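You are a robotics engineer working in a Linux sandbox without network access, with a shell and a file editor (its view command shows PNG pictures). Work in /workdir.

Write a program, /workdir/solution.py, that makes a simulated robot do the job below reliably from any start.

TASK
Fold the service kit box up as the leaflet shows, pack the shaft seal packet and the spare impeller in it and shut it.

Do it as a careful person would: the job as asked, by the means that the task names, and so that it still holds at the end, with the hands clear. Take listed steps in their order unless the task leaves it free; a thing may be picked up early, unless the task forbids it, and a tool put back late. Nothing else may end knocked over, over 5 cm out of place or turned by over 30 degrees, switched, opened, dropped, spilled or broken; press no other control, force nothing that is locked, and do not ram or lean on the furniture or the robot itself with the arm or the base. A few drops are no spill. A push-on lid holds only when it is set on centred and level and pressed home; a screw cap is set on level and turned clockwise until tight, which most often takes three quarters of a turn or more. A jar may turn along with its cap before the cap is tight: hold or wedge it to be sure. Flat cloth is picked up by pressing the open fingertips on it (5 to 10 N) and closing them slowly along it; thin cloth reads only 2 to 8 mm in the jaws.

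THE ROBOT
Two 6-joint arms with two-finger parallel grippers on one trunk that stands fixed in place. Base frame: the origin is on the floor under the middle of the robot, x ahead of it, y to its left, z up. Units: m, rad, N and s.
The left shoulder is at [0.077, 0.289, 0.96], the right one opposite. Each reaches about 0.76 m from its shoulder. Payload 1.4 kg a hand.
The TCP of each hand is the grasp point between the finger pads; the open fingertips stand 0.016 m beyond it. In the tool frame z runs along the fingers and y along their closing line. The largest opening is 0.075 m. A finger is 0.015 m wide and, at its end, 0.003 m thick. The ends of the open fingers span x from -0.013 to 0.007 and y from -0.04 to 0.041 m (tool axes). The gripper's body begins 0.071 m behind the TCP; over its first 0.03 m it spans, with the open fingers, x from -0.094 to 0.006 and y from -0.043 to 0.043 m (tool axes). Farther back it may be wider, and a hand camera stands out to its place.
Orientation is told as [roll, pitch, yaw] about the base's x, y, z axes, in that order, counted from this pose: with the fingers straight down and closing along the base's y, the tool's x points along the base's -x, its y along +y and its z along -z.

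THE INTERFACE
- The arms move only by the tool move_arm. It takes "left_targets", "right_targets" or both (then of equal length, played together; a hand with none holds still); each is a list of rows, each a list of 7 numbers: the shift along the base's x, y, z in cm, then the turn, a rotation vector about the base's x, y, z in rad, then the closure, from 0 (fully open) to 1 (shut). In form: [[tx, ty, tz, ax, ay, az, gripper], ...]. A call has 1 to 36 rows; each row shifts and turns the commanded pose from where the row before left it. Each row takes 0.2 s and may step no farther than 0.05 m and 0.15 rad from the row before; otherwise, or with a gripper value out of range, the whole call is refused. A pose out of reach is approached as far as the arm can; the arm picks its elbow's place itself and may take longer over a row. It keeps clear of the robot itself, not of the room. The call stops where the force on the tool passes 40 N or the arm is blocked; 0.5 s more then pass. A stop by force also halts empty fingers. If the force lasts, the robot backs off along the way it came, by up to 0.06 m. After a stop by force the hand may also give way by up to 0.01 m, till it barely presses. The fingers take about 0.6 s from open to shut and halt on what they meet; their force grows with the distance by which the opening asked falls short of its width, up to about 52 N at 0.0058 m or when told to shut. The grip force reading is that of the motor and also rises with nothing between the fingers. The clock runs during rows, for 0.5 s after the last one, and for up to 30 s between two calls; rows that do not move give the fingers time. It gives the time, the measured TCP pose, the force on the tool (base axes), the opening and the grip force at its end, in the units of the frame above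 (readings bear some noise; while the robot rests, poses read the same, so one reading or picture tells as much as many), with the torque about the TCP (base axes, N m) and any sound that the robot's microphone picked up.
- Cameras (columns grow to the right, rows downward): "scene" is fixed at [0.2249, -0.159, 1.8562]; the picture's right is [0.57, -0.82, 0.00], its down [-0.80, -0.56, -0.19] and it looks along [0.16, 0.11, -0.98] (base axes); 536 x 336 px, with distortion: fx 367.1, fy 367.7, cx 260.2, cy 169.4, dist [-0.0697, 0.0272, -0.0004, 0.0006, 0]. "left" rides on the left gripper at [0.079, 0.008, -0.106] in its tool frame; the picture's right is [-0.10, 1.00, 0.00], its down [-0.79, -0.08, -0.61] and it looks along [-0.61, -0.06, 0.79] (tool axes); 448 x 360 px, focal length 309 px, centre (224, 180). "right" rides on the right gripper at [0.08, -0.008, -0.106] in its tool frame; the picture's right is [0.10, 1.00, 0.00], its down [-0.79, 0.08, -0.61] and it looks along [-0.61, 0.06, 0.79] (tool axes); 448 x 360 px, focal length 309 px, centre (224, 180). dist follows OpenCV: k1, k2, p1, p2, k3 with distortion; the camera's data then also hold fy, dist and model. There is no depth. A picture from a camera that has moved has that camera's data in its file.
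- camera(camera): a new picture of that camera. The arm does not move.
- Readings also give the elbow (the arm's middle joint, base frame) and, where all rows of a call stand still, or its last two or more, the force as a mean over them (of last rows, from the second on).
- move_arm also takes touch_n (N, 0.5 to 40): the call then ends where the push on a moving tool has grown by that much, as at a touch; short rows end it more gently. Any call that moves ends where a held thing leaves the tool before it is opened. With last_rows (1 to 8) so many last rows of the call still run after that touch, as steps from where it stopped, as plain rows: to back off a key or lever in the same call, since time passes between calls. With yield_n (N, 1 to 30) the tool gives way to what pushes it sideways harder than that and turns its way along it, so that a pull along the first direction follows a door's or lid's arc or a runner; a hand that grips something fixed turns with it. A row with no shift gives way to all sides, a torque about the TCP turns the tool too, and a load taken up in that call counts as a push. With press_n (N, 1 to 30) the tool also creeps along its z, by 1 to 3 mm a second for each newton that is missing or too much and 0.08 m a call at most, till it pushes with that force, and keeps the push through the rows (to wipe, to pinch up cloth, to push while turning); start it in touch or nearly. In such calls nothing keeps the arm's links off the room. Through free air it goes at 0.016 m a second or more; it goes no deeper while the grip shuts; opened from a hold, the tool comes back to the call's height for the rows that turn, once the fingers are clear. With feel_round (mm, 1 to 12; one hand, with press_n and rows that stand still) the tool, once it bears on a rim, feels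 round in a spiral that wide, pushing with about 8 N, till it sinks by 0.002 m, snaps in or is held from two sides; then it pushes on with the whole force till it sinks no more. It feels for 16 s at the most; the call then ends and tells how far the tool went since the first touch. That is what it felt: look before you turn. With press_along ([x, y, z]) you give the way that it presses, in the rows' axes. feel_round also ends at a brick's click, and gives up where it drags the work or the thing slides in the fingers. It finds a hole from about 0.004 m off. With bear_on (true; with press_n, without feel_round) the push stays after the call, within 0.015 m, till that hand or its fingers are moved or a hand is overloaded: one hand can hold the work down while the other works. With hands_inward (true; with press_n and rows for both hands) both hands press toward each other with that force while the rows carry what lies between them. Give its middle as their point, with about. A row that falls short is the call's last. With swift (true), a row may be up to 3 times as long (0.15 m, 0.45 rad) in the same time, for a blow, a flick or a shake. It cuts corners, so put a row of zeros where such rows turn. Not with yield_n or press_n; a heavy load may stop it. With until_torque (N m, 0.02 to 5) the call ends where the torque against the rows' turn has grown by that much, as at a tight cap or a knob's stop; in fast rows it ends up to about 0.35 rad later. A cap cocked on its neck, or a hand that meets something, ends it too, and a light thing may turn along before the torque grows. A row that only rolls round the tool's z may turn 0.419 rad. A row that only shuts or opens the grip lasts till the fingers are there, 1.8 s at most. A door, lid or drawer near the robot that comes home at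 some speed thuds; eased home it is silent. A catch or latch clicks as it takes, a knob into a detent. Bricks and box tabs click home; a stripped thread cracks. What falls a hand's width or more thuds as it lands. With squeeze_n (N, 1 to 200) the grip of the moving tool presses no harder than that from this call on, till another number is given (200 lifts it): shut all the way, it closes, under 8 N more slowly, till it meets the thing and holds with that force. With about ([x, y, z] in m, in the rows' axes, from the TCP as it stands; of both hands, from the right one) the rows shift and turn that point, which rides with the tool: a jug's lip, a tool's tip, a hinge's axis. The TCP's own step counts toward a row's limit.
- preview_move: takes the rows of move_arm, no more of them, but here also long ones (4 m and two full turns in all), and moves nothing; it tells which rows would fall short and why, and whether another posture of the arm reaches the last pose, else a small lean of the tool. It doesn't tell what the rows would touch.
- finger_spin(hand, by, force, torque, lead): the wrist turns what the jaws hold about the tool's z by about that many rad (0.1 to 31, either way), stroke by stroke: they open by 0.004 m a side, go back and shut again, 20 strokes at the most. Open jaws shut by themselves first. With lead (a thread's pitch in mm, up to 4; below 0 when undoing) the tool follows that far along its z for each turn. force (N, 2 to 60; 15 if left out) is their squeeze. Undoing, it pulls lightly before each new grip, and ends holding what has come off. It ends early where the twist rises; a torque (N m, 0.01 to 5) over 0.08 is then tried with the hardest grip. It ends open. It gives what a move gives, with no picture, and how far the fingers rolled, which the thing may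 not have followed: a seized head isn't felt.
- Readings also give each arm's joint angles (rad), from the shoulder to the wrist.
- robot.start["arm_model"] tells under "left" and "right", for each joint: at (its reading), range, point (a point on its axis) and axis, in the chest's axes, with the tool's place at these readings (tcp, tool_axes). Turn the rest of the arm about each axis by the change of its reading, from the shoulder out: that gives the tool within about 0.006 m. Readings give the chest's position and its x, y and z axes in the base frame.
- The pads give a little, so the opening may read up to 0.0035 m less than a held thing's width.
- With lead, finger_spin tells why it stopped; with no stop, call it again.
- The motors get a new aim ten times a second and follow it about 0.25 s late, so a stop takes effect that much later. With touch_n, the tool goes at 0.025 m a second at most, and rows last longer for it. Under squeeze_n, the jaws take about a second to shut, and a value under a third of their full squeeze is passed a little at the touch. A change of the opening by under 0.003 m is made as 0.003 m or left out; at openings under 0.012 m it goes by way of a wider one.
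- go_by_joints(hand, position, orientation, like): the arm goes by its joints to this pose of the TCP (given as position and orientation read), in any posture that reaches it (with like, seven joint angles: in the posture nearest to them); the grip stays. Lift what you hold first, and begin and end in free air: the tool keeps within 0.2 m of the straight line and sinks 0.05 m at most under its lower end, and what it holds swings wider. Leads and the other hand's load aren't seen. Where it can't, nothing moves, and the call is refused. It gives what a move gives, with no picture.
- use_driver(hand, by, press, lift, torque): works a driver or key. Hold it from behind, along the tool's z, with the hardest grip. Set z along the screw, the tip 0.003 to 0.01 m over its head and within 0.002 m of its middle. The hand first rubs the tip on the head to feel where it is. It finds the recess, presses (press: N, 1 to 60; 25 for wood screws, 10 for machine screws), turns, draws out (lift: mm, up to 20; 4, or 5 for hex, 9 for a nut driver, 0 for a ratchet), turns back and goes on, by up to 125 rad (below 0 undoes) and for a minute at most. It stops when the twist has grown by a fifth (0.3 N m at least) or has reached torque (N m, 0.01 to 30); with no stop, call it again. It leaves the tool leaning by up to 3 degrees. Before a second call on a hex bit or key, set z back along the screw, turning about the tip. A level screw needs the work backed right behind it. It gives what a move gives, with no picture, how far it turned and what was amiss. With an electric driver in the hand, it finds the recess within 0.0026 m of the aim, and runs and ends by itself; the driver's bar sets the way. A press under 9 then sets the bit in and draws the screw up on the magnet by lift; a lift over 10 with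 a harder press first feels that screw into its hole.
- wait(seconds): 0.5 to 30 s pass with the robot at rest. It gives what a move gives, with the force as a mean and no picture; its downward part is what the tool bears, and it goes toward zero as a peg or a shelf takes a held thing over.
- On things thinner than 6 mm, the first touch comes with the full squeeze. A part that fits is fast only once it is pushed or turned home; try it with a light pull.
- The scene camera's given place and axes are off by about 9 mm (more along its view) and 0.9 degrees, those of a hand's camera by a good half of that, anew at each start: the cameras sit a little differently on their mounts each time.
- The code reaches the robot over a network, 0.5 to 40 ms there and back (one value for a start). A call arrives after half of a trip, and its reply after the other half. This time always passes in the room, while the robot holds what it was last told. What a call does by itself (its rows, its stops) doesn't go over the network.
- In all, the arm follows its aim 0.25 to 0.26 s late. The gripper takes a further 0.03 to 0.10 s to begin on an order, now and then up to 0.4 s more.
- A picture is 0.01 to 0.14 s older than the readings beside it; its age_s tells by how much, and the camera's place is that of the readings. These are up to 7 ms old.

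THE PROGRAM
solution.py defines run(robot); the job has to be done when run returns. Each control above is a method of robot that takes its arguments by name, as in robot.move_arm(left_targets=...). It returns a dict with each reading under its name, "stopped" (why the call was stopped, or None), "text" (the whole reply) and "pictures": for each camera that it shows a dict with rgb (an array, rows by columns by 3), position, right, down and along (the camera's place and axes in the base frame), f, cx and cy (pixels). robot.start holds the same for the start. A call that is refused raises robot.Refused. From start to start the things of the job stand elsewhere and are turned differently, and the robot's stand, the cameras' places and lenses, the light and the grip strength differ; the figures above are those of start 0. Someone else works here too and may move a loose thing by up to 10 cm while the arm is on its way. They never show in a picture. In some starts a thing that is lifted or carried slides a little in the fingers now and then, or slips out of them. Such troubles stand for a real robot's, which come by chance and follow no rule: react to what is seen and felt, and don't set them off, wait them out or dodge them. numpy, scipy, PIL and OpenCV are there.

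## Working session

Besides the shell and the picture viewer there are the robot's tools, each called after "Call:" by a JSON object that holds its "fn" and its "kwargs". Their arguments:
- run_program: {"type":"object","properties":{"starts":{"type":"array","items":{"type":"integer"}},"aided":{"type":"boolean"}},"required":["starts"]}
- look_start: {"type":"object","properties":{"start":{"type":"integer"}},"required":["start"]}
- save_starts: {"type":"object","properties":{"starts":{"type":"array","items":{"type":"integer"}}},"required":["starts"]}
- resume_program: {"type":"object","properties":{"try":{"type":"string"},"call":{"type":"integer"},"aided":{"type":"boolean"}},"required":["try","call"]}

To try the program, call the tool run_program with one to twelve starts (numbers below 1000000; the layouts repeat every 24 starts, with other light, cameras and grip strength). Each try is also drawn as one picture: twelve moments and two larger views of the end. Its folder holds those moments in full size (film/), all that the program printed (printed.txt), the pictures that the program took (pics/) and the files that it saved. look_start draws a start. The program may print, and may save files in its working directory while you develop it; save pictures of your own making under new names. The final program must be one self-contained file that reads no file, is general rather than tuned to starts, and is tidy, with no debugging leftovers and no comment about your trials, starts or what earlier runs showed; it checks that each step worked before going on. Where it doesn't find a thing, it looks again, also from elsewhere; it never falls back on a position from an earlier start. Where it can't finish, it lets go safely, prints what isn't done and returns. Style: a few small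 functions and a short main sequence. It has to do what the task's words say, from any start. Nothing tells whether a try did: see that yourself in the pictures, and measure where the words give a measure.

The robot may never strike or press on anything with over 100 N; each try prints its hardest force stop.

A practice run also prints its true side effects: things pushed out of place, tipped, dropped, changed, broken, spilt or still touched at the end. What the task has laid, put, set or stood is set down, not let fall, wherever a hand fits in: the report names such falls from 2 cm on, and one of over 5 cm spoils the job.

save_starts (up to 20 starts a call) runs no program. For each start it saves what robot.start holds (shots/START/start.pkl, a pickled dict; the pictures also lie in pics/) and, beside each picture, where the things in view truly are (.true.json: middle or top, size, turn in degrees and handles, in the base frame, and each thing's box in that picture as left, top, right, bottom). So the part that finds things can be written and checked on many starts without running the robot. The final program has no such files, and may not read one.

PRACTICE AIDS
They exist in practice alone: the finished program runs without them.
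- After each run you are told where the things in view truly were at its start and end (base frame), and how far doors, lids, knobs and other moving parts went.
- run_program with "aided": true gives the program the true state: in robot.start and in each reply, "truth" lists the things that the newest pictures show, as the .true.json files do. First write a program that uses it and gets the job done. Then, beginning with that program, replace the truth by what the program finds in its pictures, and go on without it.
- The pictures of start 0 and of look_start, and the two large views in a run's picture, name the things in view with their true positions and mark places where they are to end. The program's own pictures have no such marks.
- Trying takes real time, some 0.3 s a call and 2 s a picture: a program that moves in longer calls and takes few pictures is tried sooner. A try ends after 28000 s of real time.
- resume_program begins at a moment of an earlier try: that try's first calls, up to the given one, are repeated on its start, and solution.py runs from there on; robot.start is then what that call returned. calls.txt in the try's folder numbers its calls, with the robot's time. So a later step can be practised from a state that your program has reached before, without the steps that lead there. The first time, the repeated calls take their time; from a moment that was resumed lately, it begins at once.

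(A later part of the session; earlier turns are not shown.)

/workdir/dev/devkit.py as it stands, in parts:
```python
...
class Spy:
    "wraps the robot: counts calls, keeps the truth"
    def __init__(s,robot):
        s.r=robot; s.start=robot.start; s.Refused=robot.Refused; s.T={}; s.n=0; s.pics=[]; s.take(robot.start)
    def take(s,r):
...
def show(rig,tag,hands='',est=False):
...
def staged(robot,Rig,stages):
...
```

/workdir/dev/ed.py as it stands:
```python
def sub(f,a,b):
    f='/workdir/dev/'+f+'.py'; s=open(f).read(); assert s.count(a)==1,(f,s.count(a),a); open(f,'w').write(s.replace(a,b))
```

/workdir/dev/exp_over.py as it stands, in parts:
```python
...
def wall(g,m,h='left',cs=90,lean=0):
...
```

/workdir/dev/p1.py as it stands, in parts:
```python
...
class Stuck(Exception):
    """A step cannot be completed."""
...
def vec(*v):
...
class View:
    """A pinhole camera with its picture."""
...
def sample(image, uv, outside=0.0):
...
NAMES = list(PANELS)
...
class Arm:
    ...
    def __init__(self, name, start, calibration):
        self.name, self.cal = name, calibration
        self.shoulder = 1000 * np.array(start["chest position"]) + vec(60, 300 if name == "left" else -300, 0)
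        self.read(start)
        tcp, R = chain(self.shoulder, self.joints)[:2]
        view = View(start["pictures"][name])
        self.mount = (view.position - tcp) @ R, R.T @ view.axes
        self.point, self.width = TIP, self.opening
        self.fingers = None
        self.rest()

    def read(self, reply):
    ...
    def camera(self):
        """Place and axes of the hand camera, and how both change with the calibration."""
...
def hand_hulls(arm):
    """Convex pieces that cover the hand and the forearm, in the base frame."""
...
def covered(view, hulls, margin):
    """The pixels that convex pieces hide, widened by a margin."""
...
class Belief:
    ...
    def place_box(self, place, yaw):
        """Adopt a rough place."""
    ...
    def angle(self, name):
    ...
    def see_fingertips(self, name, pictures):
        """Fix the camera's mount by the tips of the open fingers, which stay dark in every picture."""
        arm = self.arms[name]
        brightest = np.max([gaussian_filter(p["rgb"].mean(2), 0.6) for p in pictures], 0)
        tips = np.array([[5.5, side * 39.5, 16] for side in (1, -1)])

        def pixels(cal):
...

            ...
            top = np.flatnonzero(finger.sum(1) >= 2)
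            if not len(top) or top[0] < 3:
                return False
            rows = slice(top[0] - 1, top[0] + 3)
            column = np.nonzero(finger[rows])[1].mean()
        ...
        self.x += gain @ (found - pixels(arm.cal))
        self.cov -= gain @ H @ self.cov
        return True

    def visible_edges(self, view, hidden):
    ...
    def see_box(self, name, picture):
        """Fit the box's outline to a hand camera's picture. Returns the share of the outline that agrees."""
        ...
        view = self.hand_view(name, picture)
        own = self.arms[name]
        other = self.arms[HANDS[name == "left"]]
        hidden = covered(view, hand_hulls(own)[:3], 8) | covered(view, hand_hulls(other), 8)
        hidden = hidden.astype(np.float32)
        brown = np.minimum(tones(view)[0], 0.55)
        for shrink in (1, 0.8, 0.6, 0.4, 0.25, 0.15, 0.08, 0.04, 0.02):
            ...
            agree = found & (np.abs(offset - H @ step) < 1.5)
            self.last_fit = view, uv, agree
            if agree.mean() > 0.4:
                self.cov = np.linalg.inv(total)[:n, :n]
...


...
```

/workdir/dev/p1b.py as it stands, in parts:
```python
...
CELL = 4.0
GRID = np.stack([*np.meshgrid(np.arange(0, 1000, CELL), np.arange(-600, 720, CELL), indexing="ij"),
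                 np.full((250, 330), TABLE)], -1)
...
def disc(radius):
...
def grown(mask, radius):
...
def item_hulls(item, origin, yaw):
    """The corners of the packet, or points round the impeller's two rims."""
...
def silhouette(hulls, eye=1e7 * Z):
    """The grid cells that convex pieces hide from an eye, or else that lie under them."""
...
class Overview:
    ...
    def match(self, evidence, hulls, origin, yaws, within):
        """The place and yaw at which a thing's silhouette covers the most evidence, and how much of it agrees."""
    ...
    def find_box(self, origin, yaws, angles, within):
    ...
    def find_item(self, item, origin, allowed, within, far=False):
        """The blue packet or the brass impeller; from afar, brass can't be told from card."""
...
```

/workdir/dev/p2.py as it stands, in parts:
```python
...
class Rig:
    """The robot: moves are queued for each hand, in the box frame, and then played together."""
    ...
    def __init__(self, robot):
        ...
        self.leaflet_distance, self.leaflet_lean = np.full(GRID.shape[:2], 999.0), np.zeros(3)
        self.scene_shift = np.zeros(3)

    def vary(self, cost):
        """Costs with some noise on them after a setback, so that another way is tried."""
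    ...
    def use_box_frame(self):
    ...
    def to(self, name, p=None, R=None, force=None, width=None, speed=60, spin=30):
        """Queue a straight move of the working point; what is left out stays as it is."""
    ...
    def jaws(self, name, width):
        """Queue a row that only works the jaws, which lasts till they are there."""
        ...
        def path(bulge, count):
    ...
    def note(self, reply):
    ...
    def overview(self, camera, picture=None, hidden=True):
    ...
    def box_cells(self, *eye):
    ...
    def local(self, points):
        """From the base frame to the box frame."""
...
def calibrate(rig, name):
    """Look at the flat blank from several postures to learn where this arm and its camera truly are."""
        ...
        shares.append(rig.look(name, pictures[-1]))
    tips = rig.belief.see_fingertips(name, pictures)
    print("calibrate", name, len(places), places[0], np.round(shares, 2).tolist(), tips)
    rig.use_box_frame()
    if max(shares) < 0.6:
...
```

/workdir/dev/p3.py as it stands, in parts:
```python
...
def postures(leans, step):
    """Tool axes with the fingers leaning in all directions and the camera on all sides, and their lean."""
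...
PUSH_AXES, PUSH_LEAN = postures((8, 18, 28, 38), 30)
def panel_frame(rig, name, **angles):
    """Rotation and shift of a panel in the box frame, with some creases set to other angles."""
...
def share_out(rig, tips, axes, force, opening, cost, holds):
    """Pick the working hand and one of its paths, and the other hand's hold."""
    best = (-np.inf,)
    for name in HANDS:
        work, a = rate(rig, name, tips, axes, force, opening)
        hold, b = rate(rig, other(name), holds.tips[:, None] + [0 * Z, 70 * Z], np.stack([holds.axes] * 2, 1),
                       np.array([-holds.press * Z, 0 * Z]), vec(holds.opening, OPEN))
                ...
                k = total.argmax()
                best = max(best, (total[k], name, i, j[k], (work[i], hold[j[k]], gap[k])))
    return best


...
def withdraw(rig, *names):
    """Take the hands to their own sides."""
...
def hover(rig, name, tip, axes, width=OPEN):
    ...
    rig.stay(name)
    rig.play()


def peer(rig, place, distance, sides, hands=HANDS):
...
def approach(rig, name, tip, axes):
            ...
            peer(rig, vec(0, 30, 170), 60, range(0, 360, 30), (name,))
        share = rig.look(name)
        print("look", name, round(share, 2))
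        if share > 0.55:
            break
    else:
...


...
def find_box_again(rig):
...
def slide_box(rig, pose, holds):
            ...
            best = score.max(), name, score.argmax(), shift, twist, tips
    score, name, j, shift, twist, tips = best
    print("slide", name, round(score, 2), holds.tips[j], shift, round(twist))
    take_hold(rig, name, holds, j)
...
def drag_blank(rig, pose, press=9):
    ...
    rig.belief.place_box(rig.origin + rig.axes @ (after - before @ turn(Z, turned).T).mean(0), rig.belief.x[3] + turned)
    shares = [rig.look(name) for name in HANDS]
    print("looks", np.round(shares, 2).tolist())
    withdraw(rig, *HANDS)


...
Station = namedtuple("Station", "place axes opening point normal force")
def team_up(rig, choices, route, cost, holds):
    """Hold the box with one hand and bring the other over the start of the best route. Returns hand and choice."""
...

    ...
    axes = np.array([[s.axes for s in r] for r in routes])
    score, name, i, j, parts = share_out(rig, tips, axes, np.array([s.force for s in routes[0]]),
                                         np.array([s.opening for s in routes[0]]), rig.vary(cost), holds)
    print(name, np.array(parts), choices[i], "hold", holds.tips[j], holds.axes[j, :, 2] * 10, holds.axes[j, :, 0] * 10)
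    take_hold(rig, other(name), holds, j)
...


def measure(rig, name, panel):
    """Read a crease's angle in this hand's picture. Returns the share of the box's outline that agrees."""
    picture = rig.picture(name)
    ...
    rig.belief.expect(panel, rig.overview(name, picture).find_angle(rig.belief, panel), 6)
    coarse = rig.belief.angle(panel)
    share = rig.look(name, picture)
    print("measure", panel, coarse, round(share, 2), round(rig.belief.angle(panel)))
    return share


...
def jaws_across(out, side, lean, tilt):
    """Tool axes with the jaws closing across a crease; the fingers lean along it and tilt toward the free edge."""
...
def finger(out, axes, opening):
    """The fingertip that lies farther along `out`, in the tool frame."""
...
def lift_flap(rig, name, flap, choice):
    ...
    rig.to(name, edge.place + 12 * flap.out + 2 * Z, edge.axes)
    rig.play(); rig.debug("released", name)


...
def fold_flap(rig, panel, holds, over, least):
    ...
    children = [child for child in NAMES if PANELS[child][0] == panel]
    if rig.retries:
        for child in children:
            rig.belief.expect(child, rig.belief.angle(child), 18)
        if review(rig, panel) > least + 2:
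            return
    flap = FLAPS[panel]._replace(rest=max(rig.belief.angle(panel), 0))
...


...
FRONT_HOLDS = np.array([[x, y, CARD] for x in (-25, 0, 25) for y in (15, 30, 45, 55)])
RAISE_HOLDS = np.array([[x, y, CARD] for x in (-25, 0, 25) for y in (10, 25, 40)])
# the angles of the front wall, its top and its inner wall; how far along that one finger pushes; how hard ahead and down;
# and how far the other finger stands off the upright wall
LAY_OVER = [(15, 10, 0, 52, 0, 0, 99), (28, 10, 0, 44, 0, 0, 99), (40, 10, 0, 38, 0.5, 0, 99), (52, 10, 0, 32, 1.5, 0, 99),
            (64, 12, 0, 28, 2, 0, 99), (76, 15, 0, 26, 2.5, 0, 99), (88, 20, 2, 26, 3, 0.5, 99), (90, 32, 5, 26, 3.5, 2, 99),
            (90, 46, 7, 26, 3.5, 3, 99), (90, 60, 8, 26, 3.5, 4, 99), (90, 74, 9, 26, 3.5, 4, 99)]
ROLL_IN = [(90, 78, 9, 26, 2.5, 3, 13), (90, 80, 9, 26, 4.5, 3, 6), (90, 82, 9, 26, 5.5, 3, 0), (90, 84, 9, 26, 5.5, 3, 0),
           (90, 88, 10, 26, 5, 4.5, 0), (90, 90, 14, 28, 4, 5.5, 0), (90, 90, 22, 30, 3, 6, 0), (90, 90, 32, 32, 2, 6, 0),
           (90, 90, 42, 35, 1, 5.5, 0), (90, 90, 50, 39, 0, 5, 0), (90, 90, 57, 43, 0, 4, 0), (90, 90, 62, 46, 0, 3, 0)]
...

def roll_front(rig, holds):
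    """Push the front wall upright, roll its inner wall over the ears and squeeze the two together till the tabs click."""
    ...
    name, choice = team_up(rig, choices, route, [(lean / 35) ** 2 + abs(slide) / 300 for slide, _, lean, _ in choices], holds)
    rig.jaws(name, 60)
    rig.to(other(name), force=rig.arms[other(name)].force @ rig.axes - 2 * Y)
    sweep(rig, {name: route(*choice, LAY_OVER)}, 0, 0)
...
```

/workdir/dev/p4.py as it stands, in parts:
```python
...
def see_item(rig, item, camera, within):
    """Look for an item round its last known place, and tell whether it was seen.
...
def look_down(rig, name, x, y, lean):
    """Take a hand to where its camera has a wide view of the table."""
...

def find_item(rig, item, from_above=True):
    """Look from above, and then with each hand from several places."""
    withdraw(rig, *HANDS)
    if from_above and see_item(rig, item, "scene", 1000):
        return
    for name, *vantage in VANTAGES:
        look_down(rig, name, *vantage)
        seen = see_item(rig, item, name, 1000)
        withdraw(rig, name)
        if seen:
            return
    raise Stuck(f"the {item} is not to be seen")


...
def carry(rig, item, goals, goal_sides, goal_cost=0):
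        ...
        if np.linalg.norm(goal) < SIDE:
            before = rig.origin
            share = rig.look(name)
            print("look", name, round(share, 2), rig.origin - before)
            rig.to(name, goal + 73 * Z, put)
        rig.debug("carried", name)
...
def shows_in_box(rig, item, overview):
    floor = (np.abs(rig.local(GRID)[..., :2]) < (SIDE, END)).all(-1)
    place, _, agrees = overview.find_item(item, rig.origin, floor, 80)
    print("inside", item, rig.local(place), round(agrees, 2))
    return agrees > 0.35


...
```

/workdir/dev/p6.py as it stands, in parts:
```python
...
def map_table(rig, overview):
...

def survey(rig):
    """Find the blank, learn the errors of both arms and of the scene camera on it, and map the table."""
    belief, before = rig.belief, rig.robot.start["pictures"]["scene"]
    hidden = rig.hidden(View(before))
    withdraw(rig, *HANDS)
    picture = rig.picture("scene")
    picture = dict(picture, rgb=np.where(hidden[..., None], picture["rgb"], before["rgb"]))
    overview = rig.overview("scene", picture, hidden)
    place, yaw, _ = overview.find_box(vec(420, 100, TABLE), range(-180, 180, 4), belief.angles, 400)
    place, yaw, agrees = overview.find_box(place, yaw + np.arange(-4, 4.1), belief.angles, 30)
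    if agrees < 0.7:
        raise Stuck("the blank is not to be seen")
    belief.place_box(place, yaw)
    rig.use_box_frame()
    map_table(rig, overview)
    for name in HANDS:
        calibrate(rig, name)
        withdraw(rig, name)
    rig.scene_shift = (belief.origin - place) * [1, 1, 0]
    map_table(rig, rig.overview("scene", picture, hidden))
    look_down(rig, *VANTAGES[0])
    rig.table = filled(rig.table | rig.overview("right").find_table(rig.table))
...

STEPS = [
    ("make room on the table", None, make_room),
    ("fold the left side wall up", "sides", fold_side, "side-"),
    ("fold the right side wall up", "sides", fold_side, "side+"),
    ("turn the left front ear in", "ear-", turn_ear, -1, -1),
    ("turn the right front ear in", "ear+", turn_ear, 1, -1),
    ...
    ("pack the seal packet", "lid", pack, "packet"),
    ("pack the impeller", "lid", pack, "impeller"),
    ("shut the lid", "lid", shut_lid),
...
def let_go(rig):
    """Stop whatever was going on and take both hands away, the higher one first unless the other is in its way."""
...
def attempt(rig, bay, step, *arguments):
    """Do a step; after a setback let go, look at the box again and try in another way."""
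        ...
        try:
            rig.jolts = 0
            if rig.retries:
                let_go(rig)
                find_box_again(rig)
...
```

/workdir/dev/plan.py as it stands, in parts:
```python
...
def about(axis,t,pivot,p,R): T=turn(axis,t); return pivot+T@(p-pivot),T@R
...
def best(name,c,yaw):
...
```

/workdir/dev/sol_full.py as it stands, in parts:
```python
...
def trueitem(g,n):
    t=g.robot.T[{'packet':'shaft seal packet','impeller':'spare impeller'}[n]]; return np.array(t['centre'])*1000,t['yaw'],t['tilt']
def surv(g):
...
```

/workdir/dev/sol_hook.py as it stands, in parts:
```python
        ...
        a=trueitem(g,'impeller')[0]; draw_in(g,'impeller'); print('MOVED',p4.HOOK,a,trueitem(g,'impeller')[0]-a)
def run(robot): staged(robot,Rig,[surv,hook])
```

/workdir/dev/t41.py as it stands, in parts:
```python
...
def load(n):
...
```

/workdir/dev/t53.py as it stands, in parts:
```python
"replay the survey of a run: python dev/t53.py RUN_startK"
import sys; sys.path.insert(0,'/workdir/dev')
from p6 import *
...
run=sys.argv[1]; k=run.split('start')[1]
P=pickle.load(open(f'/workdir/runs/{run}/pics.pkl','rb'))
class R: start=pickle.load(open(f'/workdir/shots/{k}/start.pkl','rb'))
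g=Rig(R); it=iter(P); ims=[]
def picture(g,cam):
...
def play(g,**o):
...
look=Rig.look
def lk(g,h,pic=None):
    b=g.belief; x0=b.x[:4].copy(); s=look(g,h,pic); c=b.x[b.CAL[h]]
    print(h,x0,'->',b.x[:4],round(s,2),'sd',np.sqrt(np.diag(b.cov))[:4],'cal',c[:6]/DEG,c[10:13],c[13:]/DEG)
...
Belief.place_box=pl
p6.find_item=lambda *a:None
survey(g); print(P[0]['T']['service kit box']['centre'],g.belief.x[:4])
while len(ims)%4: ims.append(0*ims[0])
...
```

```bash
cd /workdir/dev && python - <<'E'
from ed import sub
sub('p1b','''        self.clipped, glare = sample(view.rgb.max(2), uv) > 244, sample(view.rgb[..., 2], uv) > 246
''','''        self.clipped, glare = sample(view.rgb.max(2), uv) > 244, sample(view.rgb[..., 2], uv) > 246
        white = sample(view.rgb[..., 1], uv) > 244
''')
sub('p1b','''        pale = np.interp(''','''        white &= self.lightness > 0.15
        self.glint = white & ~grown(cv2.morphologyEx(white.astype(np.uint8), cv2.MORPH_OPEN, disc(9)), 4)
        pale = np.interp(''')
sub('p1b','''        """The blue packet or the brass impeller; from afar, brass can't be told from card."""
        colour = -self.warmth - 0.06 if item == "packet" else self.warmth - 0.05 if far else self.yellowness - 0.1
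''','''        """The blue packet or the brass impeller, which may glint white; from afar, brass can't be told from card."""
        brass = np.maximum(self.warmth - 0.05 if far else self.yellowness - 0.1, self.glint)
        colour = -self.warmth - 0.06 if item == "packet" else brass
''')
sub('p1b','''    return CELL * cv2.distanceTransform((~mask).astype(np.uint8), cv2.DIST_L2, 5)''','''    return CELL * np.minimum(cv2.distanceTransform((~mask).astype(np.uint8), cv2.DIST_L2, 5), 500)''')
sub('p2','''    def look(self, name, picture=None):
        """Refresh the belief from this hand's camera."""
        picture, belief = picture or self.picture(name), self.belief
        share = belief.see_box(name, picture)
        if share < 0.68:
            yaws = belief.x[3] + np.arange(-30, 31, 2)
            place, yaw, agrees = self.overview(name, picture).find_box(belief.origin, yaws, belief.angles, 130)
            if agrees > 0.7:
                kept = belief.x.copy(), belief.cov.copy(), share
                belief.place_box(place, yaw)
                share = belief.see_box(name, picture)
                if share < max(kept[2], 0.55):
''','''    def look(self, name, picture=None, search=True):
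        """Refresh the belief from this hand's camera. If the box is not as expected, search for it round about."""
        picture, belief = picture or self.picture(name), self.belief
        share = belief.see_box(name, picture)
        if search and share < 0.68:
            yaws = belief.x[3] + np.arange(-30, 31, 2)
            place, yaw, agrees = self.overview(name, picture).find_box(belief.origin, yaws, belief.angles, 130)
            if agrees > 0.7:
                kept = belief.x.copy(), belief.cov.copy(), share
                belief.place_box(place, yaw)
                share = belief.see_box(name, picture)
                jump = np.linalg.norm((belief.pose - kept[0][[0, 1, 3]]) / POSE_SCALE)
                print("search", round(kept[2], 2), round(share, 2), round(jump, 1))
                if share < max(kept[2], 0.55) + np.interp(jump, (1.5, 3), (0, 0.14)):
''')
sub('p2','''shares.append(rig.look(name, pictures[-1]))''','''shares.append(rig.look(name, pictures[-1], search=max(shares, default=0) < 0.68))''')
sub('p3','''POSE_SCALE = vec(14, 14, 4)
''','')
sub('p2','''BULGES = ''','''POSE_SCALE = vec(14, 14, 4)
BULGES = ''')
E
cat > t54.py <<'E'
"impeller detection on logged pictures, with and without the glint"
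import sys; sys.path.insert(0,'/workdir/dev')
from p6 import *
import pickle,glob,os
from devkit import *
import p1b
for run in sys.argv[1:]:
    ck=f'/workdir/dev/ck/{run}_surv.pkl'
    if not os.path.exists(ck) or not os.path.exists(f'/workdir/runs/{run}/pics.pkl'): print(run,'no ck'); continue
    g=pickle.load(open(ck,'rb'))[0]
    for h,a in g.arms.items(): a.cal=g.belief.x[g.belief.CAL[h]]
    P=pickle.load(open(f'/workdir/runs/{run}/pics.pkl','rb')); out=[]; bad=[]
    off=None
    for p in P:
        T=p['T']; 
        if 'spare impeller' not in T: continue
        c=np.array(T['spare impeller']['centre'])*1000; b=T['service kit box']; bc=np.array(b['centre'])*1000
        g.note(p['r']); g.belief.x[:2]=bc[:2]; g.belief.x[3]=b['yaw']+360*round((g.belief.x[3]-b['yaw'])/360)
        for n in NAMES[1:]:
            if n in T: g.belief.x[4+NAMES.index(n)]=T[n]['now']
        g.use_box_frame()
        ov=g.overview(p['cam'],p['pic']); far=p['cam']=='scene'
        if not ov.glint.any() : continue
        shape=silhouette(item_hulls('impeller',c,0),ov.eye); vis=(shape&ov.seen).sum()/shape.sum()
        allowed = ~grown(~g.table | g.leaflet | far & g.box_cells(ov.eye), 2) & (GRID[..., 0] < 860)
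        res=[]; gl=ov.glint
        for ov.glint in (gl&False,gl):
            pl,_,ag=ov.find_item('impeller',c,allowed,1000,far); res+= [np.linalg.norm((pl-c)[:2]),ag]
        if abs(res[1]-res[3])>0.08: out.append(f"{p['n']}{p['cam'][0]} v{vis:.1f} e{res[0]:.0f} a{res[1]:.2f}>e{res[2]:.0f} a{res[3]:.2f}")
    print(run,len(P),' | '.join(out))
E
cd /workdir; time python dev/t54.py 121_start27 121_start30 121_start31 121_start33 121_start38 121_start44 2>&1 | cut -c1-1500; python dev/t53.py 121_start45 2>&1 | cut -c1-200 | tail -22
```

```text
121_start27 106 
121_start30 124 
121_start31 153 
121_start33 120 
121_start38 94 48s v1.0 e10 a0.74>e10 a0.83 | 49s v1.0 e10 a0.74>e10 a0.83 | 50s v1.0 e10 a0.74>e10 a0.84 | 52s v1.0 e10 a0.74>e10 a0.84 | 53s v1.0 e10 a0.74>e10 a0.83 | 161s v1.0 e10 a0.74>e10 a0.83 | 162s v1.0 e10 a0.74>e10 a0.84 | 192s v1.0 e10 a0.75>e10 a0.84 | 193s v1.0 e10 a0.75>e10 a0.84 | 352s v1.0 e10 a0.74>e10 a0.84 | 353s v1.0 e10 a0.74>e10 a0.83 | 428s v1.0 e10 a0.75>e10 a0.85 | 429s v1.0 e10 a0.74>e10 a0.84 | 475s v1.0 e10 a0.75>e10 a0.84 | 481s v1.0 e10 a0.75>e10 a0.85 | 482s v1.0 e10 a0.74>e10 a0.84
121_start44 93 3s v1.0 e1 a0.80>e1 a0.93 | 27r v0.9 e13 a0.30>e11 a0.69 | 29s v1.0 e1 a0.78>e1 a0.92 | 30s v1.0 e1 a0.78>e1 a0.91 | 32s v1.0 e1 a0.81>e1 a0.92 | 33s v1.0 e1 a0.81>e1 a0.95 | 43s v1.0 e1 a0.78>e1 a0.91 | 44s v1.0 e1 a0.80>e1 a0.93 | 45s v1.0 e1 a0.80>e1 a0.94 | 46s v1.0 e1 a0.76>e1 a0.91 | 48r v1.0 e6 a0.59>e3 a0.70
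  place_box [486.8  60.7 740. ] 18.0
Traceback (most recent call last):
  File "/workdir/dev/t53.py", line 27, in <module>
    survey(g); print(P[0]['T']['service kit box']['centre'],g.belief.x[:4])
    ~~~~~~^^^
  File "/workdir/dev/p6.py", line 33, in survey
    calibrate(rig, name)
    ~~~~~~~~~^^^^^^^^^^^
  File "/workdir/dev/p2.py", line 244, in calibrate
    shares.append(rig.look(name, pictures[-1], search=max(shares, default=0) < 0.68))
                  ~~~~~~~~^^^^^^^^^^^^^^^^^^^^^^^^^^^^^^^^^^^^^^^^^^^^^^^^^^^^^^^^^^
TypeError: lk() got an unexpected keyword argument 'search'
real	0m25.770s
user	0m25.469s
sys	0m0.456s
```

```bash
cd /workdir && sed -i 's/def lk(g,h,pic=None):/def lk(g,h,pic=None,**k):/; s/s=look(g,h,pic); c=/s=look(g,h,pic,**k); c=/; s/^p6.find_item=lambda \*a:None/if len(sys.argv)<3: p6.find_item=lambda *a:None/' dev/t53.py && python dev/t53.py 121_start45 2>&1 | cut -c1-150 | tail -16; python dev/t53.py 121_start39 x 2>&1 | cut -c1-150 | tail -4; python dev/t54.py $(ls runs | grep '^119_start') 2>&1 | cut -c1-700
```

```text
  place_box [486.8  60.7 740. ] 18.0
left [486.8  60.7 740.   18. ] -> [515.9  51.5 739.9  15.7] 0.88 sd [7.2 9.2 2.9 2. ] cal [-0.1 -1.1 -0.5 -0.9  1.3 -0.9] [ 2.8  0.3 -0.9] [ 0.1 -0.1 
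left [515.9  51.5 739.9  15.7] -> [512.6  48.8 739.6  16.4] 0.99 sd [6.2 8.5 2.9 1.6] cal [ 0.1 -1.2 -1.  -0.6  1.2 -1.4] [ 6.8 -3.3 -0.1] [0.1 0.1 0.
left [512.6  48.8 739.6  16.4] -> [511.1  45.5 740.1  16.9] 0.98 sd [5.5 8.4 2.8 1.5] cal [ 0.2 -1.  -0.6 -1.1  1.7 -1.7] [ 7.4 -6.7 -1.6] [-0.1  0.  
left [511.1  45.5 740.1  16.9] -> [510.3  44.1 739.1  17.6] 0.96 sd [5.  8.2 2.7 1.2] cal [ 0.2 -1.5 -0.4 -1.1  1.9 -2.2] [ 6.4 -6.7 -0.1] [-0.2 -0.  
left [510.3  44.1 739.1  17.6] -> [510.3  44.1 739.1  17.6] 0.0 sd [5.  8.2 2.7 1.2] cal [ 0.2 -1.5 -0.4 -1.1  1.9 -2.2] [ 6.4 -6.7 -0.1] [-0.2 -0.   
calibrate left 38 [ -6.9   0.  110. ] [0.88, 0.99, 0.98, 0.96, 0.0] True
right [508.1  44.9 741.1  17.8] -> [509.5  48.8 741.3  17.8] 0.98 sd [3.2 5.1 2.5 0.9] cal [-0.8 -0.6  0.1  0.3  1.4 -2.5] [ 3.  -2.7 -1. ] [ 0.1 -0. 
right [509.5  48.8 741.3  17.8] -> [507.9  45.8 741.2  17.6] 0.93 sd [2.4 3.8 2.5 0.7] cal [-0.8 -0.7 -0.2  0.4  1.7 -2.3] [ 7.1 -2.9  0.3] [-0.2  0.3
right [507.9  45.8 741.2  17.6] -> [507.8  45.4 741.3  17.7] 0.93 sd [2.  3.3 2.4 0.5] cal [-0.9 -0.7 -0.4  0.7  1.4 -2.7] [ 8.2 -2.9  1. ] [-0.1  0.1
right [507.8  45.4 741.3  17.7] -> [508.   46.  741.4  17.6] 0.98 sd [2.  3.  2.3 0.4] cal [-1.  -0.4 -0.4  0.5  1.2 -2.7] [ 8.3 -1.9  0.3] [-0.1  0.3
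right [508.   46.  741.4  17.6] -> [507.7  45.4 741.2  17.6] 0.82 sd [1.9 2.8 2.3 0.4] cal [-0.9 -0.5 -0.3  0.6  1.1 -2.6] [ 8.5 -1.7  0.8] [ 0.   0.3
calibrate right 38 [-66.9 -40.  110. ] [0.98, 0.93, 0.93, 0.98, 0.82] True
[0.501, 0.055, 0.741] [507.3  45.1 742.1  17.5]
calibrate right 40 [-126.9  -80.   110. ] [0.99, 0.92, 0.99, 0.91, 0.97] True
see packet scene [ 578.7 -142.6] 108 0.97
see impeller scene [ 388.4 -117.6] 0 0.9
[0.514, 0.137, 0.741] [514.4 133.5 741.6  19.9]
119_start0 110 
119_start1 100 3s v1.0 e9 a0.88>e8 a0.99 | 29s v1.0 e9 a0.88>e8 a0.99 | 30s v1.0 e9 a0.88>e8 a0.99 | 32s v1.0 e8 a0.89>e7 a0.99 | 33s v1.0 e9 a0.88>e8 a0.99 | 43s v1.0 e9 a0.86>e8 a0.98 | 44s v1.0 e8 a0.87>e7 a0.98 | 45s v1.0 e8 a0.89>e8 a0.99 | 46s v1.0 e8 a0.86>e8 a0.98
119_start10 147 35l v0.0 e166 a0.00>e202 a0.23 | 58r v0.8 e12 a0.69>e12 a0.79 | 74r v0.8 e12 a0.71>e12 a0.81 | 84r v0.8 e11 a0.70>e11 a0.81
119_start12 98 
119_start13 106 
119_start16 109 527r v0.0 e201 a0.00>e266 a0.14
119_start17 106 
119_start18 173 
119_start19 132 
119_start2 176 27r v1.0 e5 a0.43>e2 a0.67
119_start4 110 
119_start5 104 
```

```bash
cd /workdir && cut -c1-170 runs/123_start44/log.txt | head -90
```

```text
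resume (np.float64(0.0009999999999998899), '/workdir/dev/ck/121_start44_front.key')
right [ 1.   0.7 34.8] (0, 0, 0, 20) hold [ 0.  55.   6.5] [-0.  -5.9 -8.1] [ 0.   8.1 -5.9]
look left 0.57
248 hold l:-5,57,3 P1,0,-18 w74.6 g0 box[398 -25 741] 8 t0 be-=-19 be+=-32 s-=89 fr=31 s+=89 fe-=88 tp=32 in=1 fe+=88
look right 0.89
251 swept [   0.  -187.9   25.6] [0. 0. 0.] r:1,-185,36 P1,-0,-2 w59.8 g0
252 swept [   0.  -172.6   46.1] [ 0.1 -0.2  0.1] r:-1,-170,45 P0,-0,-0 w60.0 g0
253 swept [   0.  -156.    61.6] [ 0.2 -0.6  0.2] r:-2,-152,61 P0,-1,1 w60.0 g0
254 swept [   0.  -137.    72.6] [ 0.2 -0.9  0.1] r:0,-133,74 P0,0,1 w59.8 g0 fr=36 tp=36
255 swept [   0.  -115.7   81.2] [ 0.1 -1.2 -0.1] r:1,-112,83 P-0,1,-0 w59.8 g0 fr=46 tp=42 in=3
256 swept [  0.  -93.1  85.9] [ 0.  -1.6 -0.4] r:1,-89,88 P0,0,-0 w59.8 g0 fr=59 tp=46 in=4
257 swept [  0.  -71.   86.8] [-0.1 -1.9 -0.6] r:1,-68,88 P0,1,-0 w59.8 g0 fr=71 tp=48
258 swept [  0.  -59.8  83. ] [-0.2 -2.1 -0.6] r:1,-57,83 P-0,1,-2 w59.8 g0 fr=74 tp=55 in=7
259 swept [  0.  -52.3  76.8] [-0.2 -2.4 -0.4] r:1,-50,76 P-0,1,-3 w60.0 g0 fr=76 tp=64 in=9
260 swept [  0.  -47.1  69.2] [-0.3 -2.5  0.1] r:1,-46,65 P-1,0,-3 w60.0 g0 tp=79
261 swept [  0.  -44.3  61.1] [-0.4 -2.6  0.4] r:1,-43,59 P-1,0,-3 w60.0 g0 tp=88
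261 held r:1,-43,59 P-1,0,-3 w60.0 g0
262 swept [  0.  -44.   58.8] [0. 0. 0.] r:1,-38,56 P-0,1,-1 w51.8 g0 fr=79 tp=91 fe+=89
263 swept [  0.  -43.8  57.7] [-0.1 -1.   0.2] r:1,-32,56 P-0,1,-0 w45.4 g2 fr=86 tp=85 in=8
264 swept [  0.  -43.7  56.5] [-0.2 -1.9  0.4] r:1,-35,55 P-0,2,-2 w39.5 g2 fr=90 fe-=90 in=6 fe+=90
265 swept [  0.  -43.7  55.4] [-0.4 -2.7  0.5] r:1,-35,54 P-0,1,-1 w39.4 g1
266 swept [  0.  -43.7  52.6] [-0.4 -2.9  0.5] r:1,-36,52 P-1,0,-3 w39.0 g0 tp=87
267 swept [  0.  -42.2  49.2] [-0.4 -2.9  0.7] r:1,-36,47 P-0,-0,-4 w39.2 g1 tp=94 in=9
268 swept [  0.  -41.3  44.7] [-0.5 -2.9  0.8] r:1,-38,43 P-0,-1,-5 w42.2 g0 s-=90 tp=97 in=12
269 swept [  0.  -41.8  38.8] [-0.6 -2.9  0.7] r:1,-40,39 P-1,-1,-6 w42.2 g0 tp=98 in=18
270 swept [  0.  -42.7  32.2] [-0.7 -2.9  0.4] r:1,-43,34 P-1,-1,-7 w39.4 g1 in=29
271 swept [  0.  -43.5  25.6] [-0.7 -2.4  0. ] r:1,-48,29 P-1,-2,-8 w39.4 g1 in=44
272 swept [  0.  -45.   19.3] [-0.7 -2.2 -0. ] r:-0,-48,20 P-1,-2,-6 w36.6 g1 in=53
273 swept [  0.  -46.8  14.6] [-0.7 -2.  -0.1] r:-1,-49,15 P-1,-2,-4 w36.6 g1 in=56
274 swept [  0.  -46.8  14.6] [-0.5 -1.8  0.1] r:-2,-49,13 P-0,-2,-4 w36.6 g1 in=58
275 swept [  0.  -46.8  14.6] [-0.4 -1.6  0.3] r:-2,-49,13 P-0,-2,-3 w36.6 g1
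276 held r:-2,-49,13 P-0,-2,-3 w36.6 g1
277 pinched r:-2,-46,12 P-0,-2,-3 w24.6 g11 tp=96 in=62
278 pinched r:-2,-47,13 P-0,-2,-5 w17.4 g29 tp=76 in=92
279 pinched r:-3,-51,13 P-1,-1,-4 w8.5 g40 tp=70 in=110
281 eased r:-3,-69,15 P0,-0,3 w10.2 g7 in=109
282 slid r:-3,-68,4 P-0,-0,-12 w10.6 g7
284 eased r:-3,-69,16 P0,0,1 w9.0 g12
   ! 286 ['stopped in row 7 (right hand): the held thing left the tool; the commanded pose is now the measured one']
287 eased r:-2,-68,17 P0,-0,1 w10.9 g6
288 slid r:-2,-68,5 P-0,-0,-11 w11.0 g7
290 eased r:-3,-69,17 P0,0,2 w9.1 g9 in=110
292 eased r:-3,-69,17 P0,0,2 w9.3 g6
   ! 293 ['heard: click, click']
293 slid r:-2,-69,2 P-0,-0,-10 w9.4 g6 tp=83 in=98
295 eased r:-4,-69,16 P0,-0,3 w9.1 g13
297 topped r:-1,-68,53 P-0,-0,-16 w2.6 g2
302 == roll box[399 -25 741] 8 t0 be-=-18 be+=-32 s-=90 fr=90 s+=90 fe-=90 tp=82 in=97 fe+=90 | est[398.9 -28.9 743.5   8.4] s-=90 s+=90 fe-=90 fe+=90 be-=-17 be+=-33 fr=
bring back ear+ [398.9 -28.9   8.4] [411.9  60.1  27. ]
see packet scene [ 526.6 -276.3] 0 0.95
see impeller scene [ 423.6 -271.9] 0 0.93
slide left 1.46 [-86.5  -9.6  26.5] [25.8 86.2  0. ] 19
look left 0.9
308 nipped l:-87,-9,25 P0,0,-1 w2.4 g28 box[396 -25 742] 8 t0
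309 hold l:-87,-9,25 P0,0,-1 w2.4 g28
310 slid l:-53,49,25 P0,-0,-0 w2.4 g28 box[409  62 743] 26 t0
look 0.84
left [ 0.7  0.6 26.2] (0, 12, 8) hold [-86.5  -9.6  26.5] [ 0.   6.4 -7.7] [-0.  -7.7 -6.4]
look right 0.75
318 nipped r:-87,-9,25 P-0,-0,0 w2.4 g28
319 hold r:-87,-9,25 P-0,-0,0 w2.4 g28
look left 0.92
323 nipped l:105,112,40 P-0,-0,0 w2.4 g24 be+=-24
324 swept [66.1 38.3 44.1] [0. 0. 0.] l:66,38,43 P0,-0,1 w2.4 g23 be+=147 s-=91
325 swept [66.1 38.3 44.1] [0.1 0.  0.1] l:66,38,43 P0,-0,1 w2.4 g23
326 swept [66.1 38.3 44.1] [0.1 0.1 0.3] l:66,38,43 P0,-0,1 w2.4 g23
327 swept [66.1 38.3 44.1] [0.2 0.1 0.4] l:66,38,43 P0,-0,1 w2.4 g23
328 swept [66.1 38.3 44.1] [0.2 0.2 0.5] l:65,38,43 P0,0,1 w2.4 g23
329 held l:65,38,43 P0,0,2 w2.4 g24
measure back ear+ 85.0 0.93 85
336 == bp box[407  63 742] 27 t0 be-=-18 be+=88 s-=91 fr=90 s+=89 fe-=90 tp=82 in=97 fe+=90 | est[409.4  61.9 743.8  27.2] s-=92 s+=89 fe-=90 fe+=90 be-=-16 be+=85 fr=87 
```

```bash
cd /workdir/dev && for f in p1 p1b p2 p3 p4 p5 p6; do cp $f.py ${f}_123.py; done && python - <<'E'
from ed import sub
sub('p1','''            self.last_fit = view, uv, agree
''','''            self.last_fit = view, uv, agree  # dev
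''')
sub('p1','''            if not len(top) or top[0] < 3:
                return False
''','''            if not len(top) or top[0] < 3:
                return
''')
sub('p1','''        self.cov -= gain @ H @ self.cov
        return True
''','''        self.cov -= gain @ H @ self.cov
''')
sub('p1','''        self.fingers = None
''','')
sub('p1','''        own = self.arms[name]
        other = self.arms[HANDS[name == "left"]]
        hidden = covered(view, hand_hulls(own)[:3], 8) | covered(view, hand_hulls(other), 8)
        hidden = hidden.astype(np.float32)
''','''        hidden = covered(view, hand_hulls(self.arms[name])[:3] + hand_hulls(self.arms[other(name)]), 8).astype(np.float32)
''')
sub('p2','''    jolts = 0

    def __init__''','''
    def __init__''')
sub('p2','''    tips = rig.belief.see_fingertips(name, pictures)
    print("calibrate", name, len(places), places[0], np.round(shares, 2).tolist(), tips)
''','''    rig.belief.see_fingertips(name, pictures)
''')
sub('p3','''best = max(best, (total[k], name, i, j[k], (work[i], hold[j[k]], gap[k])))
    return best
''','''best = max(best, (total[k], name, i, j[k]))
    print("share", round(best[0], 2), end=" ")
    return best[1:]
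''')
sub('p3','''    score, name, i, j, parts = share_out(rig, tips, axes, np.array([s.force for s in routes[0]]),
                                         np.array([s.opening for s in routes[0]]), rig.vary(cost), holds)
    print(name, np.array(parts), choices[i],''','''    name, i, j = share_out(rig, tips, axes, np.array([s.force for s in routes[0]]),
                           np.array([s.opening for s in routes[0]]), rig.vary(cost), holds)
    print(name, choices[i],''')
sub('p3','''        share = rig.look(name)
        print("look", name, round(share, 2))
        if share > 0.55:
''','''        if rig.look(name) > 0.55:
''')
sub('p3','''    score, name, j, shift, twist, tips = best
    print("slide", name, round(score, 2),''','''    _, name, j, shift, twist, tips = best
    print("slide", name, round(best[0], 2),''')
sub('p3','''    share = rig.look(name)
    print("look", round(share, 2))
''','''    rig.look(name)
''')
sub('p3','''    shares = [rig.look(name) for name in HANDS]
    print("looks", np.round(shares, 2).tolist())
''','''    for name in HANDS:
        rig.look(name)
''')
sub('p3','''    """Read a crease's angle in this hand's picture. Returns the share of the box's outline that agrees."""''','''    """Read a crease's angle in this hand's picture."""''')
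sub('p3','''    coarse = rig.belief.angle(panel)
    share = rig.look(name, picture)
    print("measure", panel, coarse, round(share, 2), round(rig.belief.angle(panel)))
    return share
''','''    print("coarse", rig.belief.angle(panel), end=" ")
    rig.look(name, picture)
    print("measure", panel, round(rig.belief.angle(panel)))
''')
sub('p3','''    rig.play(); rig.debug("released", name)
''','''    rig.play()
    rig.debug("released", name)
''')
s=open('p3.py').read()
a=s.index("# the angles of the front wall, its top"); b=s.index("ROLL_IN = ")
s=s[:a]+'''# the angles of the front wall, its top and its inner wall; how far along that one finger pushes; how hard ahead and down
LAY_OVER = [(15, 10, 0, 52, 0, 0), (28, 10, 0, 44, 0, 0), (40, 10, 0, 38, 0.5, 0), (52, 10, 0, 32, 1.5, 0),
            (64, 12, 0, 28, 2, 0), (76, 15, 0, 26, 2.5, 0), (88, 20, 2, 26, 3, 0.5), (90, 32, 5, 26, 3.5, 2),
            (90, 46, 7, 26, 3.5, 3), (90, 60, 8, 26, 3.5, 4), (90, 74, 9, 26, 3.5, 4)]
# the same, and how far the other finger stands off the upright wall
'''+s[b:]
a=s.index("def roll_front")
s=s[:a]+'''def on_inner_wall(rig, slide, side, lean, front, top, inner, radius, ahead, down, clear=np.inf):
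    """The back of one finger on the inner wall, with the other finger before the front wall."""
    R, t = panel_frame(rig, "inner", front=front, top=top, inner=inner)
    place, normal = R @ vec(slide, -136.5 - radius, 0) + t, R[:, 2]
    axes = jaws_across(-Y, side, lean, np.interp(top + inner, (90, 140), (-20, 0)))
    opening = np.clip(place[1] + END + 6 + clear, 0, 60)
    back = np.array([[0, 0, 0], [0, 3, 0], [0, 7.5, -13]]) * [1, np.sign(axes[1, 1]), 1] @ axes.T
    return Station(place - (back @ normal).max() * normal, axes, opening, finger(Y, axes, opening), None, vec(0, ahead, -down))


def roll_front(rig, holds):
    """Push the front wall upright, roll its inner wall over the ears and squeeze the two together till the tabs click."""
    def route(slide, side, lean, steps=(LAY_OVER[0], LAY_OVER[6], ROLL_IN[4], ROLL_IN[-1])):
        return [on_inner_wall(rig, slide, side, lean, *step) for step in steps]

    choices = list(product((-15, 0, 15), (0, 180), range(-24, 25, 6)))
    name, choice = team_up(rig, choices, route, [(lean / 35) ** 2 + abs(slide) / 300 for slide, _, lean in choices], holds)
'''+s[s.index("    rig.jaws(name, 60)\n    rig.to(other(name)"):]
s=s.replace('''RAISE_HOLDS = np.array([[x, y, CARD] for x in (-25, 0, 25) for y in (10, 25, 40)])
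''','')
open('p3.py','w').write(s)
sub('p4','''            before = rig.origin
            share = rig.look(name)
            print("look", name, round(share, 2), rig.origin - before)
''','''            rig.look(name)
''')
sub('p4','''    place, _, agrees = overview.find_item(item, rig.origin, floor, 80)
    print("inside", item, rig.local(place), round(agrees, 2))
    return agrees > 0.35
''','''    print("inside", item, *(lambda p, _, a: (rig.local(p), round(a, 2)))(*overview.find_item(item, rig.origin, floor, 80)))
    return overview.find_item(item, rig.origin, floor, 80)[2] > 0.35
''')
sub('p6','''def survey(rig):
    """Find the blank, learn the errors of both arms and of the scene camera on it, and map the table."""
    belief, before = rig.belief, rig.robot.start["pictures"]["scene"]
    hidden = rig.hidden(View(before))
    withdraw(rig, *HANDS)
    picture = rig.picture("scene")
    picture = dict(picture, rgb=np.where(hidden[..., None], picture["rgb"], before["rgb"]))
    overview = rig.overview("scene", picture, hidden)
    place, yaw, _ = overview.find_box(vec(420, 100, TABLE), range(-180, 180, 4), belief.angles, 400)
    place, yaw, agrees = overview.find_box(place, yaw + np.arange(-4, 4.1), belief.angles, 30)
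    if agrees < 0.7:
        raise Stuck("the blank is not to be seen")
    belief.place_box(place, yaw)
    rig.use_box_frame()
    map_table(rig, overview)
    for name in HANDS:
        calibrate(rig, name)
        withdraw(rig, name)
    rig.scene_shift = (belief.origin - place) * [1, 1, 0]
    map_table(rig, rig.overview("scene", picture, hidden))
''','''def see_blank(rig, overview):
    """Search all the table for the flat blank, and tell whether it was seen."""
    place, yaw, _ = overview.find_box(vec(420, 100, TABLE), range(-180, 180, 4), rig.belief.angles, 400)
    place, yaw, agrees = overview.find_box(place, yaw + np.arange(-4, 4.1), rig.belief.angles, 30)
    if agrees > 0.7:
        rig.belief.place_box(place, yaw)
        rig.use_box_frame()
    return agrees > 0.7


def survey(rig):
    """Find the blank, learn the errors of both arms and of the scene camera on it, map the table and find the items."""
    before = rig.robot.start["pictures"]["scene"]
    withdraw(rig, *HANDS)
    picture, hidden = rig.picture("scene"), rig.hidden_at_start
    picture = dict(picture, rgb=np.where(hidden[..., None], picture["rgb"], before["rgb"]))
    from_above = see_blank(rig, rig.overview("scene", picture, hidden))
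    if not from_above and not look_around(rig, lambda name: see_blank(rig, rig.overview(name))):
        raise Stuck("the blank is not to be seen")
    place = rig.belief.origin
    map_table(rig, rig.overview("scene", picture, hidden))
    for name in HANDS:
        calibrate(rig, name)
        withdraw(rig, name)
    rig.scene_shift = rig.scene_shift + from_above * (rig.belief.origin - place) * [1, 1, 0]
    map_table(rig, rig.overview("scene", picture, hidden))
''')
sub('p2','''        self.scene_shift = np.zeros(3)
''','''        self.scene_shift = np.zeros(3)
        self.hidden_at_start = self.hidden(View(robot.start["pictures"]["scene"]))
''')
sub('p4','''def find_item(rig, item, from_above=True):
    """Look from above, and then with each hand from several places."""
    withdraw(rig, *HANDS)
    if from_above and see_item(rig, item, "scene", 1000):
        return
    for name, *vantage in VANTAGES:
        look_down(rig, name, *vantage)
        seen = see_item(rig, item, name, 1000)
        withdraw(rig, name)
        if seen:
            return
    raise Stuck(f"the {item} is not to be seen")
''','''def look_around(rig, see):
    """Try each hand's camera from several places, till one sees what is wanted."""
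    for name, *vantage in VANTAGES:
        look_down(rig, name, *vantage)
        seen = see(name)
        withdraw(rig, name)
        if seen:
            return True
    return False


def find_item(rig, item, from_above=True):
    withdraw(rig, *HANDS)
    if from_above and see_item(rig, item, "scene", 1000):
        return
    if not look_around(rig, lambda name: see_item(rig, item, name, 1000)):
        raise Stuck(f"the {item} is not to be seen")
''')
sub('p6','''STEPS = [
''','''STEPS = [
    ("find the blank and the items", None, survey),
''')
sub('p6','''            if rig.retries:
                let_go(rig)
                find_box_again(rig)
''','''            if rig.retries:
                let_go(rig)
            if rig.retries and rig.table is not None:
                find_box_again(rig)
''')
open('p6.py','a').write('''

def run(robot):
    rig = Rig(robot)
    for k, (_, *step) in enumerate(STEPS):
        try:
            attempt(rig, *step)
        except Stuck as trouble:
            let_go(rig)
            print(f"Not done, as {trouble}: " + "; ".join(title for title, *_ in STEPS[k:]))
            return
''')
E
cat > sol_full.py <<'E'
import sys; sys.path.insert(0,'/workdir/dev')
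from p6 import *
from devkit import *
def dbg(g,tag,h=''):
    if tag.startswith(SNAP): g.picture(h)
    if not tag.startswith(QUIET): show(g,tag,h[:1])
QUIET=("bear",)
SNAP=("none",)
Rig.debug=dbg
_look=Rig.look
def lk(g,h,*a,**k):
    o=g.belief.pose; s=_look(g,h,*a,**k); print('look',h,round(s,2),g.belief.pose-o); return s
Rig.look=lk
TAGS='surv room sm sp em ep front roll bp bm flap wm wp back pk pi shut'.split()
def mk(tag,step):
    def f(g): attempt(g,*step[1:])
    f.__name__=tag; globals()[tag+'_']=f; return f
ALL=[mk(t,s) for t,s in zip(TAGS,STEPS)]
def run(robot): staged(robot,Rig,ALL)
E
cat > build.py <<'E'
"build the self-contained solution: python dev/build.py -> dev/final.py"
import re,ast
src=[open(f'/workdir/dev/{n}.py').read() for n in 'p1 p1b p2 p3 p4 p5 p6'.split()]
head,rest=src[0].split('import cv2',1)
body=[]
for s in ['import cv2'+rest]+src[1:]:
    L=[l for l in s.split('\n') if not re.match(r'(from \S+ )?import ',l)]
    L=[l for l in L if not (l.strip().startswith(('rig.debug(','print(','self.debug(')) and 'Not done' not in l) and not l.endswith('# dev')]
    body.append('\n'.join(L).strip('\n'))
out=head+'''import re
from collections import namedtuple
from contextlib import suppress
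from itertools import product

import cv2
import numpy as np
from scipy.ndimage import gaussian_filter, map_coordinates
from scipy.spatial.distance import cdist
from scipy.spatial.transform import Rotation

'''+'\n\n\n'.join(body)+'\n'
ast.parse(out); open('/workdir/dev/final.py','w').write(out)
t=ast.parse(out); names=[n.id for n in ast.walk(t) if isinstance(n,ast.Name) and isinstance(n.ctx,ast.Load)]+[n.attr for n in ast.walk(t) if isinstance(n,ast.Attribute) and isinstance(n.ctx,ast.Load)]
for n in ast.walk(t):
    if isinstance(n,(ast.FunctionDef,ast.ClassDef)) and n.name not in names and not n.name.startswith('__') and n.name!='run': print('unused',n.name)
    if isinstance(n,ast.FunctionDef):
        st={x.id for x in ast.walk(n) if isinstance(x,ast.Name) and isinstance(x.ctx,ast.Store)}|{a.arg for a in n.args.args}; ld={x.id for x in ast.walk(n) if isinstance(x,ast.Name) and isinstance(x.ctx,ast.Load)}
        for v in st-ld-{'_','self'}: print('unused in',n.name,v)
for n in t.body:
    if isinstance(n,ast.Assign):
        for x in ast.walk(n):
            if isinstance(x,ast.Name) and isinstance(x.ctx,ast.Store) and x.id not in names and x.id!='_': print('unused',x.id)
print(len(out.split('\n')),'lines; longest',max(map(len,out.split('\n'))),sum(len(l)>120 for l in out.split('\n')),'over 120')
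E
cd /workdir; python dev/build.py; cat dev/dry.py; sed -i 's/^g=Rig(R)/Rig.debug=lambda *a:None\ng=Rig(R)/' dev/t53.py;  python dev/t53.py 121_start39 x 2>&1 | cut -c1-150 | tail -3
```

```text
unused in blank_edges name
unused in blobs count
unused PUSH_AXES
unused PUSH_LEAN
2328 lines; longest 139 40 over 120
"dry run: python3 dev/dry.py CHECKPOINT stage... ; arms follow their aims exactly"
import sys; sys.path.insert(0,'/workdir/dev'); sys.path.insert(0,'/workdir')
import solution as S, pickle, collections, time
from solution import *
import p3,p4,p5,p6
class Fake:
    Refused=KeyError; wait=lambda s,**k:{}
    n=0; clock=0; T={}; last=collections.defaultdict(lambda:9.0)
def play(g,**o):
    g.secs+=0.5+0.2*max(len(a.rows) for a in g.arms.values())
    for h,a in g.arms.items():
        r=np.array([x for x,_ in a.rows]); a.rewind(a.state())
        if len(r):
            a,b=np.linalg.norm(r[:,:3],axis=1).max(),np.linalg.norm(r[:,3:6],axis=1).max()
            if a>5 or b>0.15: print('  ROW TOO LONG',h,a,b)
        arm=g.arms[h]; arm.joints=arm.aim; arm.opening=arm.width if arm.width>0 else 52 if sys._getframe(1).f_globals['__name__']=='p4' else 2.3
    gap=(cdist(*(balls_of(a.shoulder,a.sent,a.opening) for a in g.arms.values()))-RADII-RADII[:,None]).min()
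    if gap<15: print('  GAP',round(gap))
    g.clicks+=sys._getframe(1).f_code.co_name=='click_tabs'
class OV:
    def find_angle(s,b,p): return b.angle(p)
    def find_box(s,o,y,*a): return o,np.mean(y),1
    def find_item(s,i,o,*a,**k): return o,0,float(sys._getframe(2).f_code.co_name!='lid_angle')
Rig.play=play; Rig.picture=lambda g,c:None; Rig.look=lambda g,h,p=None:(g.use_box_frame(),1)[1]; Rig.debug=lambda g,t,*a:t.startswith('SETB') and print(t); Rig.overview=lambda *a:OV()
g=pickle.load(open('/workdir/dev/ck/'+sys.argv[1]+'.pkl','rb'))[0]; g.robot=Fake(); g.secs=0; g.clicks=0
for h,a in g.arms.items(): a.cal=g.belief.x[g.belief.CAL[h]]; a.rewind(a.state())
p4.see_item=p6.see_item=lambda *a:True
pr=print; p4.draw_in=lambda g,i:(lambda d:(pr("draw",i,d[1],round(d[0],2),d[4]),g.items.update({i:(g.items[i][0]+g.axes@d[4],g.items[i][1])})))(p4.plan_draw(g,i))
import builtins; builtins.print=lambda *a,**k: None if a and str(a[0]).startswith(('look','measure','inside','again')) else pr(*a,**k)
for n in sys.argv[2:]:
    t=time.time(); getattr(S,n+"_")(g); print("==",n,round(time.time()-t,1),round(g.secs),*[p[0][:2].round() for p in g.items.values()]); g.secs=0
see packet scene [ 578.7 -142.6] 108 0.97
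see impeller scene [ 388.4 -117.6] 0 0.9
[0.514, 0.137, 0.741] [514.4 133.5 741.6  19.9]
```

```bash
cd /workdir/dev && python - <<'E'
from ed import sub
sub('p1','''    for i, (name, (_, _, _, outline)) in enumerate(PANELS.items()):''','''    for i, (*_, outline) in enumerate(PANELS.values()):''')
sub('p1b','''    count, labels, stats, _ = cv2''','''    _, labels, stats, _ = cv2''')
sub('p3','''PUSH_AXES, PUSH_LEAN = postures((8, 18, 28, 38), 30)


''','')
E
sed -i 's/Rig.look=lambda g,h,p=None:/Rig.look=lambda g,h,p=None,**k:/' dry.py; cd /workdir; cp dev/sol_full.py solution.py; python dev/build.py; python dev/dry.py 121_start44_front roll bp bm 2>&1 | cut -c1-200 | tail
```

```text
2325 lines; longest 139 40 over 120
share 1.56 right (0, 0, 0) hold [ 0.  55.   6.5] [-0.  -5.9 -8.1] [ 0.   8.1 -5.9]
== roll 0.5 70 [ 530. -280.] [ 417. -280.]
bring back ear+ [400.6 -24.3   8.3] [411.9  60.1  27. ]
slide left 1.46 [-86.5  -9.6  26.5] [23.3 81.9  0. ] 19
share 1.05 left (0, 12, 8) hold [-86.5  -9.6  26.5] [ 0.   6.4 -7.7] [-0.  -7.7 -6.4]
coarse 87.98 == bp 0.5 65 [ 530. -280.] [ 417. -280.]
bring flap [411.8  60.2  27. ] [497.5 -40.1  22.7]
slide left 1.4 [-86.5  28.8  26.5] [  30.8 -128.2    0. ] -4
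share 1.71 right (180, 12, 8) hold [ 60. 235.   3.] [  0.   0. -10.] [-9.7  2.6  0. ]
coarse 87.98 == bm 1.4 64 [ 530. -280.] [ 417. -280.]
```

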